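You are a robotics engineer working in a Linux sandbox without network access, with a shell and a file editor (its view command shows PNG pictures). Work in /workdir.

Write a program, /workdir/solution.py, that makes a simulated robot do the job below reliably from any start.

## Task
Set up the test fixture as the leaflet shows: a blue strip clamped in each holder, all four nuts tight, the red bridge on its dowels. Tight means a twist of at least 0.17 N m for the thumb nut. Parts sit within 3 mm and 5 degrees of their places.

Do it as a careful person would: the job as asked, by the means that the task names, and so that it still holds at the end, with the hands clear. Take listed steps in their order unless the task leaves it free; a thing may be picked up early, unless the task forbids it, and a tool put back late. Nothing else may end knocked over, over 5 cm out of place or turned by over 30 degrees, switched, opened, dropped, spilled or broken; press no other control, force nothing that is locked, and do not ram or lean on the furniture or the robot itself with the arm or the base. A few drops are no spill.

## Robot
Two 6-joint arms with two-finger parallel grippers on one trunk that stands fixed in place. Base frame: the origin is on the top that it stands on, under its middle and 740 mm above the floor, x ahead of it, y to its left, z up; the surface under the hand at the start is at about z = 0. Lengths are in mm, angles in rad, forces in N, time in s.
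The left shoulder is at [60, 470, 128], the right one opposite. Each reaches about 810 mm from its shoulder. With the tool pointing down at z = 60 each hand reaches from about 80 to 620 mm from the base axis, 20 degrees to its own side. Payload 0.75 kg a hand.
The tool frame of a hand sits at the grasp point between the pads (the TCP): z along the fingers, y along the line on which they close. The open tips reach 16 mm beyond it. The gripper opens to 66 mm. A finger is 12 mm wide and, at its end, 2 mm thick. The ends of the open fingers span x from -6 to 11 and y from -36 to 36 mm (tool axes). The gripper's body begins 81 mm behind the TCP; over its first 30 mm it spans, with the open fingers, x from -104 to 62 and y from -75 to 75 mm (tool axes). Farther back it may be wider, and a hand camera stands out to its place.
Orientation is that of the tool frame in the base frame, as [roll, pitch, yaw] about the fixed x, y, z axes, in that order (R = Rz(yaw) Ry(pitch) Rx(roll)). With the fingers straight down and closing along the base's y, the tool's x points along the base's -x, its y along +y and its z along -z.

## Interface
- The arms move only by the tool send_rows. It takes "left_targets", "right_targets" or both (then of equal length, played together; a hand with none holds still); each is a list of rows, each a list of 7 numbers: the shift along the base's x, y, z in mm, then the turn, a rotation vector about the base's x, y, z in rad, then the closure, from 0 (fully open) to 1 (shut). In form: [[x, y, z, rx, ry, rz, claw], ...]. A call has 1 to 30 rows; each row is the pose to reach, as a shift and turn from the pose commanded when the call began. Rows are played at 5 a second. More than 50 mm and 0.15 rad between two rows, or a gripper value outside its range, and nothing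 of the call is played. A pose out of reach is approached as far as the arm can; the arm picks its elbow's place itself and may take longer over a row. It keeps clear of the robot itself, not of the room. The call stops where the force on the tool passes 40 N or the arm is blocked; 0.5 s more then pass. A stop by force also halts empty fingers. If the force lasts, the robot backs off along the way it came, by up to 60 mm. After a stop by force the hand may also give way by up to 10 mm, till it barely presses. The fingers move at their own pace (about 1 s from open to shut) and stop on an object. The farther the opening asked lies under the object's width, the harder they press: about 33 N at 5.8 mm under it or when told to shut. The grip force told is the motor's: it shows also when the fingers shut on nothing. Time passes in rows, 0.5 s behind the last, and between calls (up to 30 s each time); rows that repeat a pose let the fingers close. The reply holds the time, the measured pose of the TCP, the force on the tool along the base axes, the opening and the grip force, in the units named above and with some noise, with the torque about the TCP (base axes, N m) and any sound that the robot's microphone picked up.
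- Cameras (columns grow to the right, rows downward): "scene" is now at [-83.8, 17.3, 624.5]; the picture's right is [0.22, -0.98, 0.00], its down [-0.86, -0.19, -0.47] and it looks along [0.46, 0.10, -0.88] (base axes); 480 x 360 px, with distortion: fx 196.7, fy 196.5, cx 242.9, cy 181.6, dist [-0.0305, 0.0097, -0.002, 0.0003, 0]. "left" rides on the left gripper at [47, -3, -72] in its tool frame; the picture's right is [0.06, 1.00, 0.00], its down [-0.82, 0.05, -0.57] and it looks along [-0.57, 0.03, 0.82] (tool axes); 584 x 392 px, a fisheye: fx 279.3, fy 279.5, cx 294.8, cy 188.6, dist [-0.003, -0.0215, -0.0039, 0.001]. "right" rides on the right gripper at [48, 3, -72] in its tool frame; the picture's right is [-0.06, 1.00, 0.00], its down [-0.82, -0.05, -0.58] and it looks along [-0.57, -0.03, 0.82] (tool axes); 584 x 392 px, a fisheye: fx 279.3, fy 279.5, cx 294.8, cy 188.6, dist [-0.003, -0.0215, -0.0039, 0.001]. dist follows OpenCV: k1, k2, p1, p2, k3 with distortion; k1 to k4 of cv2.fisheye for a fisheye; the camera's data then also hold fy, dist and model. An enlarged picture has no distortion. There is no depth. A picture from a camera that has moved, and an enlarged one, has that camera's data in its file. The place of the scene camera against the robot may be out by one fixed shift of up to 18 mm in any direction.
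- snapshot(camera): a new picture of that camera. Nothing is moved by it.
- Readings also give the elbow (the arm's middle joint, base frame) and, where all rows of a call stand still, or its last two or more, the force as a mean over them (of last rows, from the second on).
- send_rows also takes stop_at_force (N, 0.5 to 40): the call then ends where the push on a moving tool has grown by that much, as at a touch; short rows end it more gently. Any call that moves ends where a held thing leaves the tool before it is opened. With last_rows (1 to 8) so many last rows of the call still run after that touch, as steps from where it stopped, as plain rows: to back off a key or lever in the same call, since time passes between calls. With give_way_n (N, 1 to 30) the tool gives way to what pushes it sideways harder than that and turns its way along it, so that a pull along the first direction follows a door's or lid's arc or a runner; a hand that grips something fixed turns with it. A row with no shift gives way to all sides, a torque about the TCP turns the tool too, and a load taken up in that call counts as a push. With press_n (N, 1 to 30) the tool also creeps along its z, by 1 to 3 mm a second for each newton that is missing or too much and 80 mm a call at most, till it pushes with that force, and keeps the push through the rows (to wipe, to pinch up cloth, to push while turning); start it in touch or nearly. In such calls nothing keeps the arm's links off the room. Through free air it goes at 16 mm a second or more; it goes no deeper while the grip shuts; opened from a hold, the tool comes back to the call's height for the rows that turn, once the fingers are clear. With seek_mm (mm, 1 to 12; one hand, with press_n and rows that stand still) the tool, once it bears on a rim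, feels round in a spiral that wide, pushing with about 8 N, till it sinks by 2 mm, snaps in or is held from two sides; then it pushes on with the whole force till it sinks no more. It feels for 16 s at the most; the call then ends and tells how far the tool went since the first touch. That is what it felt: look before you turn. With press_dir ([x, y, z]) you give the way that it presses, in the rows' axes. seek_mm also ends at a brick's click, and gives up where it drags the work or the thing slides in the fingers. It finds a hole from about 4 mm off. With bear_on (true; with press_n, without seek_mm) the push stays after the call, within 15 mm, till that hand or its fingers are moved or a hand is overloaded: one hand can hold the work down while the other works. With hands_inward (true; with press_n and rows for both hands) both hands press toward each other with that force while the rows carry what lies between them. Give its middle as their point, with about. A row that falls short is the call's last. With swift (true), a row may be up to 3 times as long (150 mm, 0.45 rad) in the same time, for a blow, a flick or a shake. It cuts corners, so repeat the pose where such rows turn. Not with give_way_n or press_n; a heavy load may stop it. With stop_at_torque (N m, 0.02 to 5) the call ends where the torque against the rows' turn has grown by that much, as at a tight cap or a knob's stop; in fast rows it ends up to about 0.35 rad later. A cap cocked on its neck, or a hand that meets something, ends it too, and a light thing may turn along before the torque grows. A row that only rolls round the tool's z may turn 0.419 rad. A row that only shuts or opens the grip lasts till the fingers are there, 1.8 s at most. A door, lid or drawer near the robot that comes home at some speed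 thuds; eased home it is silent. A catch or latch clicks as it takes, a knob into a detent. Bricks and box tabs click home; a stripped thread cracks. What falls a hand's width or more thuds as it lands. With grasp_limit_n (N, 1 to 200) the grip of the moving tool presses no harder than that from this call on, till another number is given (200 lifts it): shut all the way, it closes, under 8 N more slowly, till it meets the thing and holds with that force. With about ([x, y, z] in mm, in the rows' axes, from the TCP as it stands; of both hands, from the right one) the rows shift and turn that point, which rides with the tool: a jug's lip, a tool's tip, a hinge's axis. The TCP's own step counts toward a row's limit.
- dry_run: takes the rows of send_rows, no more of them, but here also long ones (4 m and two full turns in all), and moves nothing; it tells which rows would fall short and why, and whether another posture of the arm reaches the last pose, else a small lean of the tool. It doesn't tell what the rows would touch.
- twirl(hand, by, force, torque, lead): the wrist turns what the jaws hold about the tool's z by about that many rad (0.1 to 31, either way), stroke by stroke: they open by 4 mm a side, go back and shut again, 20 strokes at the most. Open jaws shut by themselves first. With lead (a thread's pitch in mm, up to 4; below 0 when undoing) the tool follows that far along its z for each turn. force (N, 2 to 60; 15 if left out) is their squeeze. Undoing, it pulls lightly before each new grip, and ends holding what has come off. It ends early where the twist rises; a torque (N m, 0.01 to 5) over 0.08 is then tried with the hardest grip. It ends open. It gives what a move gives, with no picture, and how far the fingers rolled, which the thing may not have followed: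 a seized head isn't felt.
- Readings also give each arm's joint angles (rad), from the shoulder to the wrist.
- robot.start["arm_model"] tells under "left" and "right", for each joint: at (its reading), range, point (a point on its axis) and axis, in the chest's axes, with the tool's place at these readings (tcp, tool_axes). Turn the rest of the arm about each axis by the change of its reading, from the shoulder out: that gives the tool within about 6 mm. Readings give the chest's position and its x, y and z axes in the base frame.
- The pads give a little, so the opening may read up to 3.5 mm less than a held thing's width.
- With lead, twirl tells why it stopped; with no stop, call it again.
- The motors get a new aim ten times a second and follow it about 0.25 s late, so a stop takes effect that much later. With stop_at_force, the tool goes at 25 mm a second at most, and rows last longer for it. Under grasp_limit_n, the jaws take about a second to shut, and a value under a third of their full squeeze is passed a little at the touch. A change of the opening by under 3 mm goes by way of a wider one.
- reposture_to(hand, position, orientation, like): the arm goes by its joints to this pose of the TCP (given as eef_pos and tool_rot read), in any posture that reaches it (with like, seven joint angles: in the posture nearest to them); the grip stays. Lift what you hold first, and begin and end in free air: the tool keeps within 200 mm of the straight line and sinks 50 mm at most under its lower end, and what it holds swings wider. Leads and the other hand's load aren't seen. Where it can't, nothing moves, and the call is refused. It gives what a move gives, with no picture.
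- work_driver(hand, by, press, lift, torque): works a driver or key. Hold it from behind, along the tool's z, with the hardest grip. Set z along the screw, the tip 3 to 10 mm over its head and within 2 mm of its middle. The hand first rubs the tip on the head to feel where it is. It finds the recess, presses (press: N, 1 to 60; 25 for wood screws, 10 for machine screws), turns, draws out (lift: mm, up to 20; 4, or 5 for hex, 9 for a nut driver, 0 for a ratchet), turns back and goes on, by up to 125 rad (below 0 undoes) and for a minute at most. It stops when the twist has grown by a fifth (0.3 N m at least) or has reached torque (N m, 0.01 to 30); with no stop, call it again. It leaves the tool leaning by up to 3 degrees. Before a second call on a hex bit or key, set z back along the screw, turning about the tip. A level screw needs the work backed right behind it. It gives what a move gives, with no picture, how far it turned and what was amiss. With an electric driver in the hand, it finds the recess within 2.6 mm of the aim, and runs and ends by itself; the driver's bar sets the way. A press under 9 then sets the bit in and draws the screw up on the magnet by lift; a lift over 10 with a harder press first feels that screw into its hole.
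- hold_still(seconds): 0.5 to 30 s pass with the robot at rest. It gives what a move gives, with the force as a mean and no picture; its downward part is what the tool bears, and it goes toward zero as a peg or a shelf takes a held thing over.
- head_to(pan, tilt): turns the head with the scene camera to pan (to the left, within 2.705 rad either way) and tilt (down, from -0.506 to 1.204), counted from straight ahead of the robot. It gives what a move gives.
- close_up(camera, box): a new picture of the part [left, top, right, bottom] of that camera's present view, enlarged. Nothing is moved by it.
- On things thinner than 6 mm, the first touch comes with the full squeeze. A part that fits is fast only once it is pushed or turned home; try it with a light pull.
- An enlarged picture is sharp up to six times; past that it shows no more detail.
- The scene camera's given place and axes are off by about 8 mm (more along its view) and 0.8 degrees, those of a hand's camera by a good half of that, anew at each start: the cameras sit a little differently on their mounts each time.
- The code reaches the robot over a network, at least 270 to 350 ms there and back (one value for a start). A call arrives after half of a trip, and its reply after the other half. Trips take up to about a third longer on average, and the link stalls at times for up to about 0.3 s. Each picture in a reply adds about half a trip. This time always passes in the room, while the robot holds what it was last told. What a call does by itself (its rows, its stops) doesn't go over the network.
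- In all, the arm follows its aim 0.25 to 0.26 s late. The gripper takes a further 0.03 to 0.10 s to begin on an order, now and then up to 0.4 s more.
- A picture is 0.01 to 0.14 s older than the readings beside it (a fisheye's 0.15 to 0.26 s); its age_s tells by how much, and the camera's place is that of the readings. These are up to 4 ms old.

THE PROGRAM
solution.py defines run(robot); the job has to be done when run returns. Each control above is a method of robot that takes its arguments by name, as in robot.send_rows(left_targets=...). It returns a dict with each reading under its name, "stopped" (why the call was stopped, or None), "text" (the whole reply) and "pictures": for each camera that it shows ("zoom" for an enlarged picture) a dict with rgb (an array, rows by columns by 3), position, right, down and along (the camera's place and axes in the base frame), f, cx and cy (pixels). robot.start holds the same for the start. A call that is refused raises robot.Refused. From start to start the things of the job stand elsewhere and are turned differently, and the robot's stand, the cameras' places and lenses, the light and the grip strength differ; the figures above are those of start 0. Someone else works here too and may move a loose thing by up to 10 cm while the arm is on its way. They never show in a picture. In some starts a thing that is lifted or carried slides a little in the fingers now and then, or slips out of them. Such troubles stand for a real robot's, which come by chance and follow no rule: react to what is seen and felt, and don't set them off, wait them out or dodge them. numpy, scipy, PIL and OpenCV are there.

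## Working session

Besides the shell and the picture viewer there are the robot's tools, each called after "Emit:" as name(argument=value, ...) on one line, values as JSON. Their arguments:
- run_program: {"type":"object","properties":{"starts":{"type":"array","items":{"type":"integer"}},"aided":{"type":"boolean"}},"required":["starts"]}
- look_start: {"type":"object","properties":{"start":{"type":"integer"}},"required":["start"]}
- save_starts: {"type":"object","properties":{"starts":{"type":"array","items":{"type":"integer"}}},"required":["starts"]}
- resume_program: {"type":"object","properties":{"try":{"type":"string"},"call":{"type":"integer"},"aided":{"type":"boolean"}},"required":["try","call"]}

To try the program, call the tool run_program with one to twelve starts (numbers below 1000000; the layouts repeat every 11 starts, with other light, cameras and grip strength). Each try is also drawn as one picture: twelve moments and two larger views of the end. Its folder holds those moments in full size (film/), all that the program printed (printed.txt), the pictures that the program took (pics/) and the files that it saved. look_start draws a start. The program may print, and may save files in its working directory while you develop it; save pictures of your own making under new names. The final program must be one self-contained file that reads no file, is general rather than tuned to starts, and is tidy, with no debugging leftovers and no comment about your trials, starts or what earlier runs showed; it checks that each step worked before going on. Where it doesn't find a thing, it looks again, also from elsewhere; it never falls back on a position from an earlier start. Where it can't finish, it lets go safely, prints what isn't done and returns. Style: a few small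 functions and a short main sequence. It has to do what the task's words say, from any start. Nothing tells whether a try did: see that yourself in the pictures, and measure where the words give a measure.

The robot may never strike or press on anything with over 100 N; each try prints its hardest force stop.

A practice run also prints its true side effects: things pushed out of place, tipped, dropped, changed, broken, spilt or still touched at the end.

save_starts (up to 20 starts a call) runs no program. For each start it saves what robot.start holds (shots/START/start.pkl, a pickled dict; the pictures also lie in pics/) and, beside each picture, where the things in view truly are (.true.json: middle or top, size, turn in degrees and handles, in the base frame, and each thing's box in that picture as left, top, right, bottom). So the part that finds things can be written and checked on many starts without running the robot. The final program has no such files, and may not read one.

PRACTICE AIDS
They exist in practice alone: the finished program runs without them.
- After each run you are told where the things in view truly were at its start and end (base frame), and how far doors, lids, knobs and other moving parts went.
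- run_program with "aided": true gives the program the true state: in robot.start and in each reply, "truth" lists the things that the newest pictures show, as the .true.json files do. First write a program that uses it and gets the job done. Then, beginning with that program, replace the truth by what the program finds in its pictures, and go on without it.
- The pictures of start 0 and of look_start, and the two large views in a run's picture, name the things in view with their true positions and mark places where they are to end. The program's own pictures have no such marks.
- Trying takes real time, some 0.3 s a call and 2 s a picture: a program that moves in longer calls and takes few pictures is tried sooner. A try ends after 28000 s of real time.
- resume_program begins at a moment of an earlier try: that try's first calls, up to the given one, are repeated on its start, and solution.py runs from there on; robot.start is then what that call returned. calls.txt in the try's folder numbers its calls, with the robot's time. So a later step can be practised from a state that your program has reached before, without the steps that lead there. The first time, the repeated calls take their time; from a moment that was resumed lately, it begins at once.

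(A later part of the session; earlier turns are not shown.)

```bash
cd /workdir && wc -l src/*.py && cat build.sh && cat src/c_job.py
```

```text
  337 src/a_vision.py
  217 src/b_arm.py
  522 src/c_job.py
   82 src/z_dev.py
 1158 total
#!/bin/bash
cd /workdir
if [ "$1" = final ]; then cat src/a_vision.py src/b_arm.py src/c_job.py > solution.py; else cat src/a_vision.py src/b_arm.py src/c_job.py src/z_dev.py $1 > solution.py; fi
cat src/a_vision.py src/b_arm.py src/c_job.py > tools/sol.py
python3 -c "import solution"


# ---------------------------------------------------------------- the bench

WORK_DEPTH = 215  # before and behind the plate's middle; what seems to lie farther is printed on the leaflet
NUT_RUN = 6  # from the start of the thread down to the disc
SEATS = {HOLDER: [pose((0, y, z)) for y, z in PADS],
         STRIP: [pose((0, y, z + RIB_TOP)) for y, z in PADS],
         DISC: [pose((x, y, z + 19.8)) for x, y, z in STUDS],
         NUT: [pose((x, y, z + 28.8 + NUT_RUN)) for x, y, z in STUDS],
         BRIDGE: [upright((0, PADS[0][0], PLATE_TOP), np.pi / 2)]}


class Bench:
    """Where the base plate is, what is built on it so far, and where loose parts were last seen."""

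    def __init__(self, robot):
        self.robot, self.camera, self.plate = robot, None, None
        self.arms, self.at_work = [Arm(robot, side) for side in ("right", "left")], None
        self.built, self.loose = {kind: [] for kind in SEATS}, {kind: [] for kind in SEATS}
        self.missed, self.vacated = [], []  # places at which no part could be picked up, and those left free

    def fixture(self):
        return [(PLATE.solids, self.plate)] + [(kind.solids, T) for kind in SEATS for T in self.built[kind]]

    def look(self, middle, half):
        scene = View(self.robot.start["pictures"]["scene"])
        corners = scene.pixels(np.eye(4), np.c_[rectangle(-half, half, -half, half) + middle[:2], np.zeros(4)])
        corners = corners.clip(0, np.array(scene.rgb.shape[1::-1]) - 1)
        box = np.r_[corners.min(0), corners.max(0)].tolist()
        view = View(self.robot.close_up(camera="scene", box=box)["pictures"]["zoom"])
        if self.camera is not None:
            view.camera = self.camera
        return view

    def find_plate(self):
        for middle in ((150, 0), (200, 220), (200, -220)):
            for guess in self.look(middle, 200).candidates(PLATE, (*middle, 0), 200, count=2):
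                view = self.look(guess[:2, 3], 130)
                fit = max((view.fit_part(PLATE, guess @ upright((0, 0, 0), yaw), doubt((5, 5, 12), .015))
                           for yaw in (0, np.pi)), key=lambda f: f.score)
                if fit.score > .55:
                    self.plate = upright((*fit.pose[:2, 3], 0), yaw_of(fit.pose))
                    self.camera = self.plate @ inv(fit.pose) @ view.camera
                    return
        raise Trouble("the base plate is not to be seen")

    def possible(self, T):
        """Whether a part can lie there: near enough, and sunk neither in the bench nor in the plate."""
        x, y, z = apply(inv(self.plate), T[:3, 3])
        on_plate = abs(x) < 80 and abs(y) < 112
        return abs(x) < WORK_DEPTH and z > (PLATE_TOP - 7 if on_plate else -11)

    def identify(self, view, kind, guess, tilt):
        """The fit near a guess and how the part lies, since a nut may have toppled."""
        def trial(lie, turn, yaw=0):
            T = guess @ upright((0, 0, 0), yaw)
            depth = np.r_[6 * unit(apply(inv(T), view.camera[:3, 3])), 0, 0, 0]
            return view.fit_part(lie, T, doubt(2, turn) + np.outer(depth, depth), self.fixture()), lie

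        def best(*trials):
            return max(trials, key=lambda pair: (pair[0].score - .45) * pair[0].size)

        usual = trial(kind, (tilt, tilt, .04))
        if kind is not NUT or not view.brassy(guess):
            return usual
        fit, lie = best(usual, trial(NUT, .1), trial(UPTURNED, .1))
        if fit.score < .69:  # it shows no clean circle
            fit, lie = best(*(trial(LYING, (.01, .01, .15), yaw) for yaw in np.arange(12) * np.pi / 6))
        return usual if lie is NUT or fit.score < lie.least else (fit, lie)

    def find(self, view, kind, middle, half, tilt, known=()):
        """Poses and lies of further loose parts of this kind that a view shows at about the height of the middle."""
        known = [*known, *self.built[kind]]
        for guess in view.candidates(kind, middle, half):
            if all(apart(guess, T) > 18 for T in known):
                fit, lie = self.identify(view, kind, guess, tilt)
                if all(apart(fit.pose, T) > 18 for T in known) and fit.score > lie.least and self.possible(fit.pose):
                    known.append(fit.pose)
                    yield fit.pose, lie

    def lookouts(self, kind):
        """Views, each with a place and a tilt to search: the usual ones first, then those of the hand cameras."""
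        self.clear()
        for s in SIGNS:
            yield self.look((120, 250 * s), 210), (120, 250 * s, kind.rests_at), .01
        view = self.look(self.plate[:2, 3], 160)
        for height in (12, 40, 65):
            yield view, (*self.plate[:2, 3], height), .1
        for s in SIGNS:
            for x, y, yaw in ((130, 210, 1.5), (30, 130, 1.5), (60, 200, .3), (200, 250, 0)):
                place = upright((x, y * s, 190), -yaw * s)
                arm = self.arm_for(place)
                with suppress(Trouble):
                    arm.travel(place @ DOWN)
                view = arm.look()
                for height in (2, 18, 42, 64):
                    yield view, (x, y * s, height), .1

    def survey(self, kind, needed):
        self.loose[kind] = loose = []
        for view, middle, tilt in self.lookouts(kind):
            loose += [T for T, _ in self.find(view, kind, middle, 250, tilt, loose)]
            if sum(self.misses(T) < 2 for T in loose) >= needed:
                break
        if not loose:
            raise Trouble(f"no {kind.name} is to be seen")

    def next_pair(self, kind):
        """The farthest free seat and the nearest part, which leaves the near seats for the awkward parts."""
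        seats = [self.plate @ seat for seat in SEATS[kind]]
        free = [seat for seat in seats if all(apart(seat, T) > 1 for T in self.built[kind])]
        if len(self.loose[kind]) < len(free):
            self.survey(kind, len(free))
        seat = max(free, key=lambda seat: max(apart(seat, T) for T in self.loose[kind]))
        self.loose[kind].sort(key=lambda T: (self.misses(T), apart(T, seat)))
        return self.loose[kind].pop(0), seat

    def misses(self, T):
        return sum(apart(T, missed) < 15 for missed in self.missed)

    def clear(self):
        if self.at_work:
            self.at_work.park()
        self.at_work = None

    def arm_for(self, T, other=False):
        """The arm on that side of the plate, or the other one."""
        return self.employ(self.arms[int(T[1, 3] > self.plate[1, 3]) ^ other])

    def employ(self, arm):
        """That arm, calibrated and with the bench to itself."""
        if arm is not self.at_work:
            self.clear()
        self.at_work = arm
        if not arm.calibrated:
            self.calibrate(arm)
        return arm

    def calibrate(self, arm):
        seen = 0
        arm.grip(OPENING)
        for shift, yaw in (((45, 50, 175), .7), ((60, 40, 160), 2.2), ((25, 30, 150), 0)):
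            arm.travel(upright(self.plate[:3, 3] + np.multiply(shift, (1, arm.sign, 1)), -yaw * arm.sign) @ DOWN)
            view = arm.look()
            arm.learn_mount(view)
            seen += arm.learn_place(view, self)
        arm.calibrated = seen >= 2
        if not arm.calibrated:
            raise Trouble(f"the {arm.side} camera does not make out the fixture")


# ---------------------------------------------------------------- the steps

def misfit(kind, T, goal):
    """How far the part's holes or ends are from those of the goal at the most: sideways, and in height."""
    ends = [(kind.span * s, 0, 0) for s in SIGNS]
    errors = apply(T, ends) - apply(goal, ends)
    return norm(errors[:, :2], axis=1).max(), abs(errors[:, 2]).max()


def facing(kind, T, yaw):
    """The same part's pose, counted with the yaw nearest to the given one."""
    turn = yaw - yaw_of(T)
    return T @ upright((0, 0, 0), turn if kind.round else np.pi * round(turn / np.pi))


@dataclass
class Grasp:
    arm: Arm
    kind: Kind
    width: float
    held: np.ndarray    # the part's pose in the tool frame
    source: np.ndarray
    seat: np.ndarray

    def part(self):
        return self.arm.true_pose() @ self.held

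    def hand(self, T, over=0):
        """The pose of the tool that holds the part so high over T."""
        return raised(T @ inv(self.held), over)

    def holds(self):
        return self.arm.opening == 0 and abs(self.arm.read("finger_gap") - self.width) < 4.5


def leaning(hold, lean):
    """The tool's pose in the frame of the part."""
    tips = raised(upright(hold.place, hold.yaw), 4 * abs(lean))
    return tips @ pose(turn=(0, lean, 0)) @ DOWN @ pose((-3, 0, -FINGERTIP))


def choose_grasp(arm, kind, part, seat, variant=0):
    """The least leaning grasp that the arm can take both where the part lies and where it is to go, if any."""
    def reachable(T):
        heading = arm.heading(T)
        yaws = heading + arm.sign * np.roll([0, .6, 1.2, -.6], -variant) if kind.round else [heading / 2]
        turned = (facing(kind, T, yaw - hold.yaw) for yaw in yaws)
        return next((P for P in turned if arm.reaches(P @ hand, margin)), None)

    for margin, hold in product((12, 0), kind.holds):
        arm.open_for(hold.width)
        goal = seat if hold.firm else pose(60 * arm.outward(part)) @ level(part)
        for lean in (0, -.25, .2, -.4, .35, .5):
            hand = leaning(hold, lean)
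            if (end := reachable(goal)) is not None and (start := reachable(level(part))) is not None:
                return Grasp(arm, kind, hold.width, inv(hand), start, end)
    return None


def step_down(grasp, goal, down, gain):
    """Goes down by so much and steers towards the goal. Returns the height over it."""
    dx, dy, _, _, _, yaw = gain * offset(goal, grasp.part())
    row = grasp.arm.sway(*np.clip((dx, dy), -3, 3), down, np.clip(yaw, -.1, .1))
    grasp.arm.send([row / 2, row])
    if grasp.arm.opening == 0 and not grasp.holds():
        raise Trouble(f"the {grasp.kind.name} has slipped")
    return offset(grasp.part(), goal)[2]


def bears(arm, heights):
    """Whether the hand, which has come down by way of these heights, now bears on something."""
    push = arm.read("contact_force")[2]
    return push > 18 or (push > 8 and (heights[-1] < 5.5 or heights[-3] - heights[-1] < 1))


def come_down(grasp, goal, within):
    """Comes onto the goal from above only, so that the big joints never have to turn back."""
    heights = [np.inf, np.inf, offset(grasp.part(), goal)[2]]
    while len(heights) < 17 and not bears(grasp.arm, heights):
        if heights[-1] < within + .4 and misfit(grasp.kind, grasp.part(), goal)[0] < within:
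            break
        heights.append(step_down(grasp, goal, np.clip(.8 * heights[-1], 0, 6), gain=.8))
    return heights[-1]


def lower(grasp, goal, steer_above):
    """Lowers the part until it bears on something, then eases off. Returns its height over the goal."""
    heights = [np.inf] * 7
    while len(heights) < 37:
        heights.append(step_down(grasp, goal, 3, gain=.6 * (heights[-1] > steer_above)))
        if bears(grasp.arm, heights) or heights[-7] - heights[-1] < 1.5 or heights[-1] < -2.5:
            break
    grasp.arm.send([grasp.arm.sway(0, 0, -6)])
    return heights[-1]


def take(grasp, part):
    if come_down(grasp, part, .8) > 5:
        raise Trouble(f"the fingers do not get round the {grasp.kind.name}")
    grasp.arm.grip(0)
    if not grasp.holds():
        raise Trouble(f"the fingers missed the {grasp.kind.name}")


class Toppled(Trouble):
    """A part does not lie in the way for which the grasp was chosen."""


def sight(bench, arm, kind, near):
    """The pose and the lie of the part under the hand."""
    view, kind = arm.look(), kind if kind in SEATS else NUT
    for up, tilt in ((0, .01), (-6, .1), (12, .1), (-18, .1)):
        for part, lie in bench.find(view, kind, raised(near, up)[:3, 3], 50 + kind.span, tilt):
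            if apart(part, near) < 25:
                return part, lie
    raise Trouble(f"the {kind.name} is not where it was")


def pick(bench, grasp):
    arm, kind = grasp.arm, grasp.kind
    arm.travel(grasp.hand(grasp.source, 70))
    for over in (30, 12):
        part, lie = sight(bench, arm, kind, grasp.source)
        if lie is not kind:
            raise Toppled("a thumb nut has toppled")
        grasp.source = level(facing(kind, part, yaw_of(grasp.source)))
        arm.move(grasp.hand(grasp.source, over), step=10)
    take(grasp, grasp.source)
    arm.send([arm.sway(*8 * arm.outward(part)[:2], down=-8)])  # a rising arm drifts towards its shoulder


def see_held(bench, grasp):
    """Measures where the hand is, how the part sits in it and, for a strip, where its holder has settled."""
    arm, kind = grasp.arm, grasp.kind
    view = arm.look()
    arm.learn_place(view, bench, [(kind.solids, grasp.part())])
    firm, slid = (view.fit_part(kind, grasp.part(), cov) for cov in (doubt(2, .03), doubt(3, .12)))
    fit = slid if slid.score > firm.score + .08 else firm
    if fit.score < kind.least:
        raise Trouble(f"the {kind.name} does not sit in the hand as it was taken")
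    grasp.held = inv(arm.true_pose()) @ facing(kind, fit.pose, yaw_of(grasp.part()))
    if kind is STRIP:
        play, cover = doubt((1, 1, .1), (.001, .001, .015)), [(kind.solids, fit.pose), (PLATE.solids, bench.plate)]
        grasp.seat = raised(view.fit_part(HOLDER, raised(grasp.seat, -RIB_TOP), play, cover).pose, RIB_TOP)


def carry(grasp, to, over):
    grasp.arm.travel(grasp.hand(to, over), height=112 + offset(grasp.hand(to), to)[2])


def place(bench, grasp):
    """Lowers the part onto its seat. If it comes down on a rim, it is lifted and aimed anew."""
    entry = grasp.kind.entry
    for _ in range(5):
        carry(grasp, grasp.seat, entry + 30)
        see_held(bench, grasp)
        grasp.arm.move(grasp.hand(grasp.seat, entry + 14), step=6)
        come_down(grasp, raised(grasp.seat, entry + 6), 1.5)
        see_held(bench, grasp)
        come_down(grasp, raised(grasp.seat, entry + 2), .6)
        if lower(grasp, grasp.seat, entry - 3) < entry / 2:
            return
    raise Trouble(f"the {grasp.kind.name} does not go down on its seat")


def put_back(grasp):
    """Returns what is still in the hand to where it was taken from."""
    if grasp.holds():
        with suppress(Trouble):
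            carry(grasp, grasp.source, 20)
    if grasp.holds():
        lower(grasp, grasp.source, 0)


def release(grasp):
    grasp.arm.open_for(grasp.width)
    grasp.arm.move(raised(grasp.arm.true_pose(), 55), step=8)


@contextmanager
def holding(bench, grasp):
    try:
        pick(bench, grasp)
        yield
    except Trouble:
        put_back(grasp)
        raise
    finally:
        release(grasp)


def shift(bench, grasp, far=False):
    """Moves a part over the bench, so that it can then be taken properly."""
    with holding(bench, grasp):
        if far:
            carry(grasp, grasp.seat, 30)
        grasp.arm.move(grasp.hand(grasp.seat, 20), step=6)
        lower(grasp, grasp.seat, np.inf)


FULL_LEANS = (.6, -.8)  # beyond these the hand's body would meet what lies on the bench
SWEEP = (150, 75)       # half the length and width over which it passes between them


def free_spot(bench, arm):
    """The vacated place, and the yaw, at which the hand has the most room to lean both ways."""
    bodies = bench.fixture() + [(BRIDGE.solids, T) for T in bench.loose[BRIDGE]]
    points = np.vstack([apply(T, solid.samples[:, :3]) for solids, T in bodies for solid in solids])

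    def room(spot):
        return (abs(apply(inv(spot), points[points[:, 2] > 25])[:, :2]) - SWEEP).max(1).min()

    spots = [upright(T[:3, 3], yaw) for T in bench.vacated for yaw in np.arange(-3, 3.1, .4)]
    for spot in sorted(spots, key=room, reverse=True):
        if room(spot) > 0 and all(arm.reaches(spot @ leaning(*LYING.holds, lean), 12) for lean in (*FULL_LEANS, 0)):
            return spot
    raise Trouble("there is no room to turn a thumb nut over")


def stand_up(bench, arm, near):
    """Rights a nut by quarter turns: it is taken with the hand leaning one way and set down leaning the other."""
    nut, lie = sight(bench, arm, NUT, near)
    if lie is NUT:
        return
    bench.survey(BRIDGE, 1)
    spot = free_spot(bench, bench.employ(arm))
    grasp = choose_grasp(arm, lie, nut, spot)
    if not grasp:
        raise Trouble(f"the {lie.name} is out of reach")
    shift(bench, grasp, far=True)
    for _ in range(5):
        arm.move(raised(spot @ DOWN, 75))
        nut, lie = sight(bench, arm, NUT, spot)
        if lie is NUT:
            return
        first, last = FULL_LEANS if lie is UPTURNED or nut[:3, 0] @ spot[:3, 0] > 0 else FULL_LEANS[::-1]
        held = inv(leaning(*lie.holds, first))
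        shift(bench, Grasp(arm, lie, grasp.width, held, spot, raised(spot, 4) @ leaning(*LYING.holds, last) @ held))


def inspect(bench, arm, kind, seat):
    """The pose of the part at a seat, or None, and whether it sits right."""
    view = arm.look()
    arm.learn_place(view, bench, [(kind.solids, seat)])
    fit = view.fit_part(kind, seat, doubt(2, .03), bench.fixture())
    sideways, height = misfit(kind, fit.pose, seat)
    if fit.score < kind.least:
        return None, False
    slope = 2 * kind.span * abs(fit.pose[2, 0])
    return fit.pose, sideways < 2.8 and height < 3 and slope < kind.entry / 4


def install(bench, kind):
    part, seat = bench.next_pair(kind)
    grasps = (choose_grasp(bench.arm_for(part, other), kind, part, seat, bench.misses(part)) for other in (False, True))
    grasp = next(filter(None, grasps), None)
    bench.missed.append(part)
    if not grasp:
        raise Trouble(f"the {kind.name} is out of reach")
    if apart(grasp.seat, seat) > 1:
        shift(bench, grasp)
        raise Trouble(f"the {kind.name} cannot be taken as it lies")
    try:
        with holding(bench, grasp):
            bench.missed.pop()
            place(bench, grasp)
    except Toppled:
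        stand_up(bench, grasp.arm, grasp.source)
        raise
    except Trouble:
        if apart(grasp.part(), seat) > 20:  # else it may have fallen into its place
            raise
    part, seated = inspect(bench, grasp.arm, kind, seat)
    if not seated:
        bench.loose[kind] += [part] if part is not None else []
        raise Trouble(f"the {kind.name} does not sit in its place")
    bench.built[kind].append(seat)
    bench.vacated += [grasp.source] if kind is not STRIP else []


LONG_STROKE, SHORT_STROKE = 2.7, 1.08
TIGHT = .17 + .07  # N m as read, that is with the wrist's friction


@contextmanager
def pinching(bench, arm, tight, stroke, ahead):
    """Pinches the nut on a stud, `ahead` along the tool's x, and gives the height that it has yet to go down."""
    middle = arm.sign * (stroke / 2 - 1.85)  # at a greater yaw the hand would meet the camera's mast
    nut = facing(NUT, raised(tight, NUT_RUN / 2), middle + stroke / 2)
    grasp = Grasp(arm, NUT, NUT.holds[0].width, inv(pose((ahead, 0, FINGERTIP + 6.5)) @ DOWN), nut, nut)
    arm.open_for(grasp.width)
    arm.travel(grasp.hand(nut, 78))
    arm.reposture(grasp.hand(nut, 73))
    arm.move(grasp.hand(nut, 28), step=10)
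    view = arm.look()
    arm.learn_place(view, bench, [(NUT.solids, nut)])
    fit = view.fit_part(NUT, nut, doubt((.5, .5, 4), .01), bench.fixture())
    if fit.score < NUT.least:
        raise Trouble("a thumb nut is not on its stud")
    nut = raised(nut, offset(fit.pose, nut)[2])
    try:
        arm.move(grasp.hand(nut, 12), step=6)
        take(grasp, nut)
        yield offset(nut, tight)[2]
    finally:
        release(grasp)


def run_down(bench, arm, tight):
    """Spins a nut that is still up, stroke by stroke, until it meets its disc."""
    with pinching(bench, arm, tight, LONG_STROKE, ahead=0) as height:
        start = arm.rolled()
        arm.send([arm.sway(0, 0, 3)])
        for _ in range(18):
            if height < 1.2 or arm.roll(0, start + LONG_STROKE, stop_at_torque=.13):
                return
            arm.roll(34, start)


def wring(bench, arm, tight):
    """Turns a nut on in small steps, as hard as the fingers can. Returns the twist that it has stood."""
    with pinching(bench, arm, tight, SHORT_STROKE, ahead=3):
        start, twists = arm.reading(), []
        while len(twists) < 9 and apart(arm.reading(), start) < 5:
            arm.send([(0, 0, 0, *SHORT_STROKE / 9 * arm.roll_axis)] * 2)
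            twists.append(-arm.read("wrist_torque") @ arm.roll_axis)
    return np.mean(sorted(twists)[-2:])


def tighten(bench, stud):
    """A nut counts as tight once it has stood the twist three times, as the readings are noisy."""
    tight = raised(bench.plate @ stud, -NUT_RUN)
    arm, twists = bench.arm_for(tight), []
    bench.built[NUT] = [T for T in bench.built[NUT] if apart(T, tight) > 1]
    run_down(bench, arm, tight)
    while sum(twist > TIGHT for twist in twists) < 3:
        if len(twists) == 8:
            raise Trouble("a thumb nut does not get tight")
        twists.append(wring(bench, arm, tight))
    if not inspect(bench, arm, NUT, tight)[1]:
        raise Trouble("a thumb nut is not down on its disc")
    bench.built[NUT].append(tight)


def persist(step, *arguments, tries=9):
    for _ in range(tries - 1):
        with suppress(Trouble):
            return step(*arguments)
    return step(*arguments)


def fitting(*kinds):
    return [(f"fit a {kind.name}", install, kind) for kind in kinds for _ in SEATS[kind]]


def run(robot):
    bench = Bench(robot)
    todo = (fitting(HOLDER, STRIP, DISC, NUT)
            + [("tighten a thumb nut", tighten, stud) for stud in SEATS[NUT]]
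            + fitting(BRIDGE))
    try:
        persist(bench.find_plate, tries=2)
        while todo:
            _, step, what = todo[0]
            persist(step, bench, what)
            todo.pop(0)
    except Trouble as trouble:
        print(f"Stopped: {trouble}. Not done:", ", ".join(name for name, *_ in todo))
    with suppress(Trouble):
        persist(bench.clear, tries=3)
```

```bash
cd /workdir && cat src/a_vision.py
```

```text
"""Sets up the test fixture: holders, strips, clamp discs, thumb nuts and bridge.

Every thing has a wire model that is fitted to the edges in a picture. The bolted-down
base plate serves as the reference by which the cameras and the arms are calibrated.
Poses are 4 x 4 matrices, in mm. A part's origin is under its middle, x along its length.
"""
from contextlib import contextmanager, suppress
from dataclasses import dataclass
from itertools import product

import cv2
import numpy as np
from numpy.linalg import inv, norm, solve
from scipy.spatial.transform import Rotation

# ---------------------------------------------------------------- poses

SIGNS = (1, -1)
DOWN = np.diag([-1.0, 1, -1, 1])


def pose(shift=(0, 0, 0), turn=(0, 0, 0)):
    T = np.eye(4)
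    T[:3, :3], T[:3, 3] = Rotation.from_rotvec(turn).as_matrix(), shift
    return T


def pose6(x):
    return pose(x[:3], x[3:])


def vector6(T):
    return np.r_[T[:3, 3], Rotation.from_matrix(T[:3, :3]).as_rotvec()]


def offset(A, B):
    """Shift and turn, in base axes, that take pose B to pose A."""
    return np.r_[A[:3, 3] - B[:3, 3], vector6(A @ inv(B))[3:]]


def upright(place, yaw=0.0):
    return pose(place, (0, 0, yaw))


def raised(T, by):
    return pose((0, 0, by)) @ T


def yaw_of(T):
    return np.arctan2(T[1, 0], T[0, 0])


def level(T):
    return upright(T[:3, 3], yaw_of(T))


def apart(A, B):
    return norm(A[:2, 3] - B[:2, 3])


def apply(T, points):
    return np.asarray(points) @ T[:3, :3].T + T[:3, 3]


def unit(v):
    return v / (norm(v, axis=-1, keepdims=True) + 1e-12)


def doubt(mm, rad):
    """Covariance of a pose."""
    return np.diag(np.r_[np.ones(3) * mm, np.ones(3) * rad] ** 2)


# ---------------------------------------------------------------- models

class Solid:
    """A convex body between two polygons, with points sampled along its edges."""

    def __init__(self, low, high, hole=False):
        n = len(low)
        after = np.roll(np.arange(n), -1)
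        anchors = np.vstack([low, low[0], high[0]])
        normals = unit(np.vstack([np.cross(high[after] - low, high - low[after]), [[0, 0, 1]] * 2]))
        normals *= np.sign(((anchors - (low + high).mean(0) / 2) * normals).sum(1))[:, None]
        self.hole, self.normals, self.levels = hole, normals, (normals * anchors).sum(1)
        edges = [(high[i], high[after[i]], i, n + 1, False) for i in range(n)]
        if not hole:
            edges += [(low[i], low[after[i]], i, n, False) for i in range(n)]
            edges += [(low[i], high[i], i, (i - 1) % n, n > 4) for i in range(n)]
        rows = []
        for a, b, *faces in edges:
            count = max(1, int(norm(b - a) / 1.5))
            rows += [[*(a + (b - a) * (k + .5) / count), *(b - a) / count, *faces] for k in range(count)]
        rows = np.array(rows)
        self.samples, self.faces, self.round = rows[:, :6], rows[:, 6:8].astype(int), rows[:, 8] > 0

    def facing(self, eye):
        """The samples (point, step along the edge) that are turned to the eye."""
        front = (self.normals @ eye > self.levels)[self.faces]
        outer = np.where(self.round, front[:, 0] != front[:, 1], front.any(1))
        return self.samples[front[:, 1] if self.hole else outer]

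    def hides(self, eye, points, margin):
        slope = (points - eye) @ self.normals.T + 1e-9
        t = (self.levels + margin - self.normals @ eye) / slope
        return np.where(slope < 0, t, 0).max(1) < np.where(slope > 0, t, 1).min(1).clip(max=1)


def prism(outline, z0, z1, hole=False):
    return Solid(*(np.c_[outline, np.full(len(outline), z)] for z in (z0, z1)), hole)


def rectangle(x0, x1, y0, y1):
    return np.array([[x0, y0], [x1, y0], [x1, y1], [x0, y1]], float)


def block(x, y, z0, z1, length, width):
    return prism(rectangle(x - length / 2, x + length / 2, y - width / 2, y + width / 2), z0, z1)


def rod(x, y, z0, z1, diameter, hole=False):
    n = 20 if diameter < 14 else 60
    angles = np.arange(n) * 2 * np.pi / n
    radius = diameter / 2 / np.cos(np.pi / n)
    return prism(np.c_[x + radius * np.cos(angles), y + radius * np.sin(angles)], z0, z1, hole)


def finger_tips(gap, back=30):
    """The last `back` mm of both fingers, in the tool frame."""
    def section(s, h):
        inner, outer = gap / 2 + .1 + .099 * h, gap / 2 + 1.96 + .447 * h
        return np.c_[rectangle(-1.4 - .361 * h, 8.4 + .197 * h, s * inner, s * outer), np.full(4, 16 - h)]
    return [Solid(section(s, back), section(s, 0)) for s in SIGNS]


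def whole_fingers(gap):
    return finger_tips(gap, 60) + [block(0, s * (gap / 2 + 21), -55, -38, 54, 32) for s in SIGNS]


PLATE_TOP = 14
RIB_TOP = 17.2  # of a holder, where the strip lies
PADS = ((52, 22), (-58, 44))  # y and top of the low and of the high pad
STUDS = [(50 * s, y, z) for y, z in PADS for s in SIGNS]


@dataclass
class Hold:
    """A way to pinch a part: its width there, the place of the fingertips and the hand's yaw."""
    width: float
    place: tuple
    yaw: float = 0
    firm: bool = True  # else it only serves to drag the part into the open


@dataclass(eq=False)
class Kind:
    name: str
    solids: list
    top: float           # height of the face by which it is recognised
    holds: tuple = ()
    round: bool = False
    entry: float = 0     # height over its seat at which it meets its studs, pins or dowels
    rests_at: float = 0  # usual height of what it is laid out on
    span: float = 0      # from its middle to the farthest hole or end that has to fit
    tint: tuple = None   # weights of red, green and blue that make it stand out
    least: float = .5    # score from which a fit is believed
    lie: tuple = (0,) * 6  # shift and turn of the solids


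PLATE = Kind("base plate", top=PLATE_TOP, solids=(
    [block(0, 0, 0, PLATE_TOP, 169.4, 235.3)]
    + [block(0, y, PLATE_TOP, z - .2, 123.1, 33.1) for y, z in PADS]
    + [rod(x, y, z, z + 32.8, 5.7) for x, y, z in STUDS]
    + [rod(x, y, z + 32.8, z + 38.7, 4.8) for x, y, z in STUDS]
    + [rod(0, PADS[0][0] + 31 * s, PLATE_TOP, 28.6, 5.6) for s in SIGNS]))
HOLDER = Kind("strip holder", top=19.8, entry=39.5, span=50, least=.47, solids=(
    [block(50.3 * s, 0, 0, 19.8, 23.1, 35.8) for s in SIGNS]
    + [block(0, 0, 0, 10, 77.4, 35.8), block(0, 0, 10, 17.1, 77.4, 14)]
    + [rod(50 * s, 0, 0, 19.8, 7.4, hole=True) for s in SIGNS]
    + [rod(24 * s, 12.05 * t, 10, 21.1, 4) for s in SIGNS for t in SIGNS]),
    holds=(Hold(36, (0, 0, 3.5)), Hold(52, (0, 15, 13), np.pi / 2, firm=False)))
STRIP = Kind("strip", top=2.3, entry=5, rests_at=20, span=33, tint=(-1, 0, 1), least=.78,
             solids=[block(0, 0, 0, 2.3, 75.9, 18.9)], holds=(Hold(19, (0, 0, -2.5)),))
DISC = Kind("clamp disc", top=9, round=True, entry=19.5, rests_at=4, holds=(Hold(34, (0, 0, 3)),),
            solids=[rod(0, 0, .3, 9, 33.6), rod(0, 0, 0, 9, 8.85, hole=True)])
NUT = Kind("thumb nut", top=15, round=True, entry=6, rests_at=4, holds=(Hold(24, (0, 0, 3.5)),),
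           solids=[rod(0, 0, 2.8, 15, 24.2), rod(0, 0, 0, 15, 6.25, hole=True)])
BOSS = [rod(0, 0, 11, 15, 13.9), rod(0, 0, 0, 15, 7.8, hole=True)]
UPTURNED = Kind("upturned nut", top=15, round=True, holds=(Hold(24, (0, 0, 2.5)),),
                solids=[rod(0, 0, .5, 11, 24.2), *BOSS])
LYING = Kind("lying nut", top=24, least=.45, holds=(Hold(24, (0, 0, 4)),),
             solids=[rod(0, 0, 0, 11, 24.8), *BOSS], lie=(5.5, 0, 12, 0, -np.pi / 2, 0))
BRIDGE = Kind("bridge", top=45, entry=15, span=31, tint=(1, -1, 0), least=.6, solids=(
    [block(0, 0, 36.4, 45, 77.8, 25.9), rod(0, 0, 0, 45, 10, hole=True)]
    + [rod(31 * s, 0, .2, 36.4, 15.7) for s in SIGNS]), holds=(Hold(26, (0, 0, 35)),))


# ---------------------------------------------------------------- seeing

def edge_map(rgb, tint=None):
    """Edge strength (0 to 1) times cosine and sine of twice the angle of the edge's normal."""
    image = cv2.GaussianBlur(rgb.astype(np.float32), (0, 0), .8) + 40
    if tint:
        image = np.dstack([.5 * (image @ tint) / cv2.GaussianBlur(image.mean(2), (0, 0), 8)] * 3)
    else:
        image = np.log(image)
    z = ((cv2.Scharr(image, -1, 1, 0) + 1j * cv2.Scharr(image, -1, 0, 1)) ** 2).mean(2) / 32 ** 2
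    z *= cv2.dilate(image.mean(2), np.ones((9, 9))) > .02
    z /= cv2.dilate(abs(z), np.ones((5, 5))) + .015 ** 2
    return np.dstack([z.real, z.imag]).astype(np.float32)


def doubled(normals):
    return np.c_[normals[:, 0] ** 2 - normals[:, 1] ** 2, 2 * normals[:, 0] * normals[:, 1]]


def correlate(image, template):
    return cv2.filter2D(image.astype(np.float32), -1, template, borderType=cv2.BORDER_CONSTANT)


@dataclass
class Fit:
    pose: np.ndarray
    cov: np.ndarray
    score: float  # share of the visible outline that lies on edges
    size: float   # pixels of visible outline


class View:
    """An enlarged picture and its camera's pose. A body is a pair (solids, pose)."""

    def __init__(self, picture):
        self.rgb, self.f, self.centre = picture["rgb"], picture["f"], (picture["cx"], picture["cy"])
        axes = Rotation.from_matrix(np.c_[picture["right"], picture["down"], picture["along"]])
        self.camera = pose(picture["position"], axes.as_rotvec())
        self.edges, self.fingers = None, []

    def pixels(self, T, points):
        p = apply(inv(self.camera) @ T, points)
        return self.f * p[..., :2] / np.maximum(p[..., 2:], 1) + self.centre

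    def inside(self, uv):
        return ((uv > 3) & (uv < np.array(self.rgb.shape[1::-1]) - 4)).all(-1)

    def brassy(self, T):
        uv = self.pixels(T, [[(x, y, 12) for x in range(-6, 7) for y in range(-6, 7)]])
        r, g, b = cv2.remap(self.rgb, uv.astype(np.float32), None, cv2.INTER_LINEAR).mean((0, 1))
        return min(r, g) - b > .06 * (r + g + b)

    def response(self, uv, normals, blur=0):
        edges = cv2.GaussianBlur(self.edges, (0, 0), blur) if blur else self.edges
        return (cv2.remap(edges, uv.astype(np.float32), None, cv2.INTER_LINEAR) * doubled(normals)).sum(-1)

    def outline(self, bodies, T, cover):
        """Visible edge samples of bodies that are given in the frame T; cover may hide them."""
        eye, seen = self.camera[:3, 3], []
        for solids, B in bodies:
            samples = np.vstack([solid.facing(apply(inv(T @ B), eye)) for solid in solids])
            seen.append(np.c_[apply(B, samples[:, :3]), samples[:, 3:] @ B[:3, :3].T])
        seen = np.vstack(seen)
        seen = seen[self.inside(self.pixels(T, seen[:, :3]))]
        for solids, B, margin in [(s, T @ B, -.15) for s, B in bodies] + [(s, B, .4) for s, B in cover]:
            local = apply(inv(B), eye), apply(inv(B) @ T, seen[:, :3])
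            seen = seen[~np.any([solid.hides(*local, margin) for solid in solids if not solid.hole], 0)]
        return seen

    def project(self, T, samples):
        """Pixels, normals and weights of samples, and how they move along the normals with T."""
        points = samples[:, :3]
        uv = self.pixels(T, points)
        along = self.pixels(T, points + samples[:, 3:]) - uv
        normals = unit(along[:, ::-1] * [1, -1])
        slopes = [((self.pixels(T @ pose6(d), points) - uv) * normals).sum(1) / 1e-4 for d in np.eye(6) * 1e-4]
        return uv, normals, np.minimum(norm(along, axis=1) / 3, 1), np.stack(slopes, 1)

    def search(self, samples, T, cov):
        """A rough correction of T: random trials that narrow in on ever sharper edge maps."""
        rng, samples = np.random.default_rng(0), samples[::max(1, len(samples) // 300)]
        _, normals, weights, _ = self.project(T, samples)
        trials = rng.multivariate_normal(np.zeros(6), cov, 1500)
        for blur in (6, 5, 4, 3, 3, 2, 2, 1.5):
            turned = samples[:, :3] @ Rotation.from_rotvec(-trials[:, 3:]).as_matrix()
            uv = self.pixels(T, turned + trials[:, None, :3])
            best = trials[np.argsort(-self.response(uv, normals, blur).clip(0, .8 / blur) @ weights)[:50]]
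            noise = rng.multivariate_normal(np.zeros(6), .3 * np.cov(best.T) + 1e-4 * blur * cov, 1500)
            trials = np.vstack([best, np.repeat(best, 30, 0) + noise * rng.uniform(0, 1.3, (1500, 1))])
        return best[0]

    def refine(self, bodies, guess, cov, cover, x):
        """Pulls the outline onto the nearest edges, beginning with the correction x of the guess."""
        for reach in (3, 2, 1.4, 1, 1):
            T = guess @ pose6(x)
            samples = self.outline(bodies, T, cover)
            if len(samples) < 20:
                return Fit(guess, cov, 0, 0)
            uv, normals, weights, J = self.project(T, samples)
            steps = np.arange(-4 * reach, 4 * reach + .1, .5)[:, None]
            strength, dx = self.response(uv + steps[..., None] * normals, normals).clip(0) ** 2, np.zeros(6)
            for _ in range(15):
                pull = strength * np.exp(-.5 * ((steps - J @ dx) / reach) ** 2) + 1e-12
                trust = weights * pull.sum(0) / (pull.sum(0) + 1) / reach ** 2
                info = J.T @ (J * trust[:, None]) + inv(cov)
                dx = solve(info, J.T @ (trust * (pull * steps).sum(0) / pull.sum(0)) - solve(cov, x))
            x = vector6(pose6(x) @ pose6(dx))
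        return Fit(guess @ pose6(x), inv(info), trust.sum() / weights.sum() / .68, 3 * weights.sum())

    def fit(self, bodies, guess, cov, cover=(), tint=None):
        """The pose near the guess at which the bodies' outline best matches the picture."""
        self.edges, cover = edge_map(self.rgb, tint), [*cover, *self.fingers]
        samples = self.outline(bodies, guess, cover)
        starts = [np.zeros(6)] + ([self.search(samples, guess, cov)] if len(samples) >= 20 else [])
        return max((self.refine(bodies, guess, cov, cover, x) for x in starts), key=lambda fit: fit.score)

    def fit_part(self, kind, guess, cov, cover=()):
        return self.fit([(kind.solids, pose6(kind.lie))], guess, cov, cover, kind.tint)

    def candidates(self, kind, middle, half, count=6):
        """Upright poses at which the picture, seen as from above, is most like the part's top."""
        x, y = np.meshgrid(*(np.arange(-half, half + 1) + m for m in middle[:2]))
        uv = self.pixels(np.eye(4), np.dstack([x, y, np.full(x.shape, middle[2] + kind.top)]))
        plan = cv2.remap(self.rgb, uv.astype(np.float32), None, cv2.INTER_LINEAR, borderMode=cv2.BORDER_REPLICATE)
        edges = cv2.GaussianBlur(edge_map(plan, kind.tint) * self.inside(uv)[..., None], (0, 0), 1)
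        rim = np.vstack([solid.samples for solid in kind.solids])
        rim = rim[(abs(rim[:, 2] - kind.top) < .1) & (rim[:, 5] == 0)]
        size = int(norm(rim[:, :2], axis=1).max()) + 2
        yaws, matches = [0] if kind.round else np.arange(-np.pi / 2, np.pi / 2, 3 / size), []
        for yaw in yaws:
            turn, template = upright((0, 0, 0), yaw), np.zeros((2 * size + 1, 2 * size + 1, 2), np.float32)
            u, v, _ = np.round(apply(turn, rim[:, :3]) + size).astype(int).T
            np.add.at(template, (v, u), -doubled(unit(apply(turn, rim[:, 3:]))) / len(rim))
            matches.append(correlate(edges[..., 0], template[..., 0]) + correlate(edges[..., 1], template[..., 1]))
        best, found = np.max(matches, 0), []
        while len(found) < count and best.max() > .2:
            v, u = np.unravel_index(best.argmax(), best.shape)
            found.append(upright((x[v, u], y[v, u], middle[2]), yaws[np.argmax([m[v, u] for m in matches])]))
            cv2.circle(best, (int(u), int(v)), 12, 0, -1)
        return found
```

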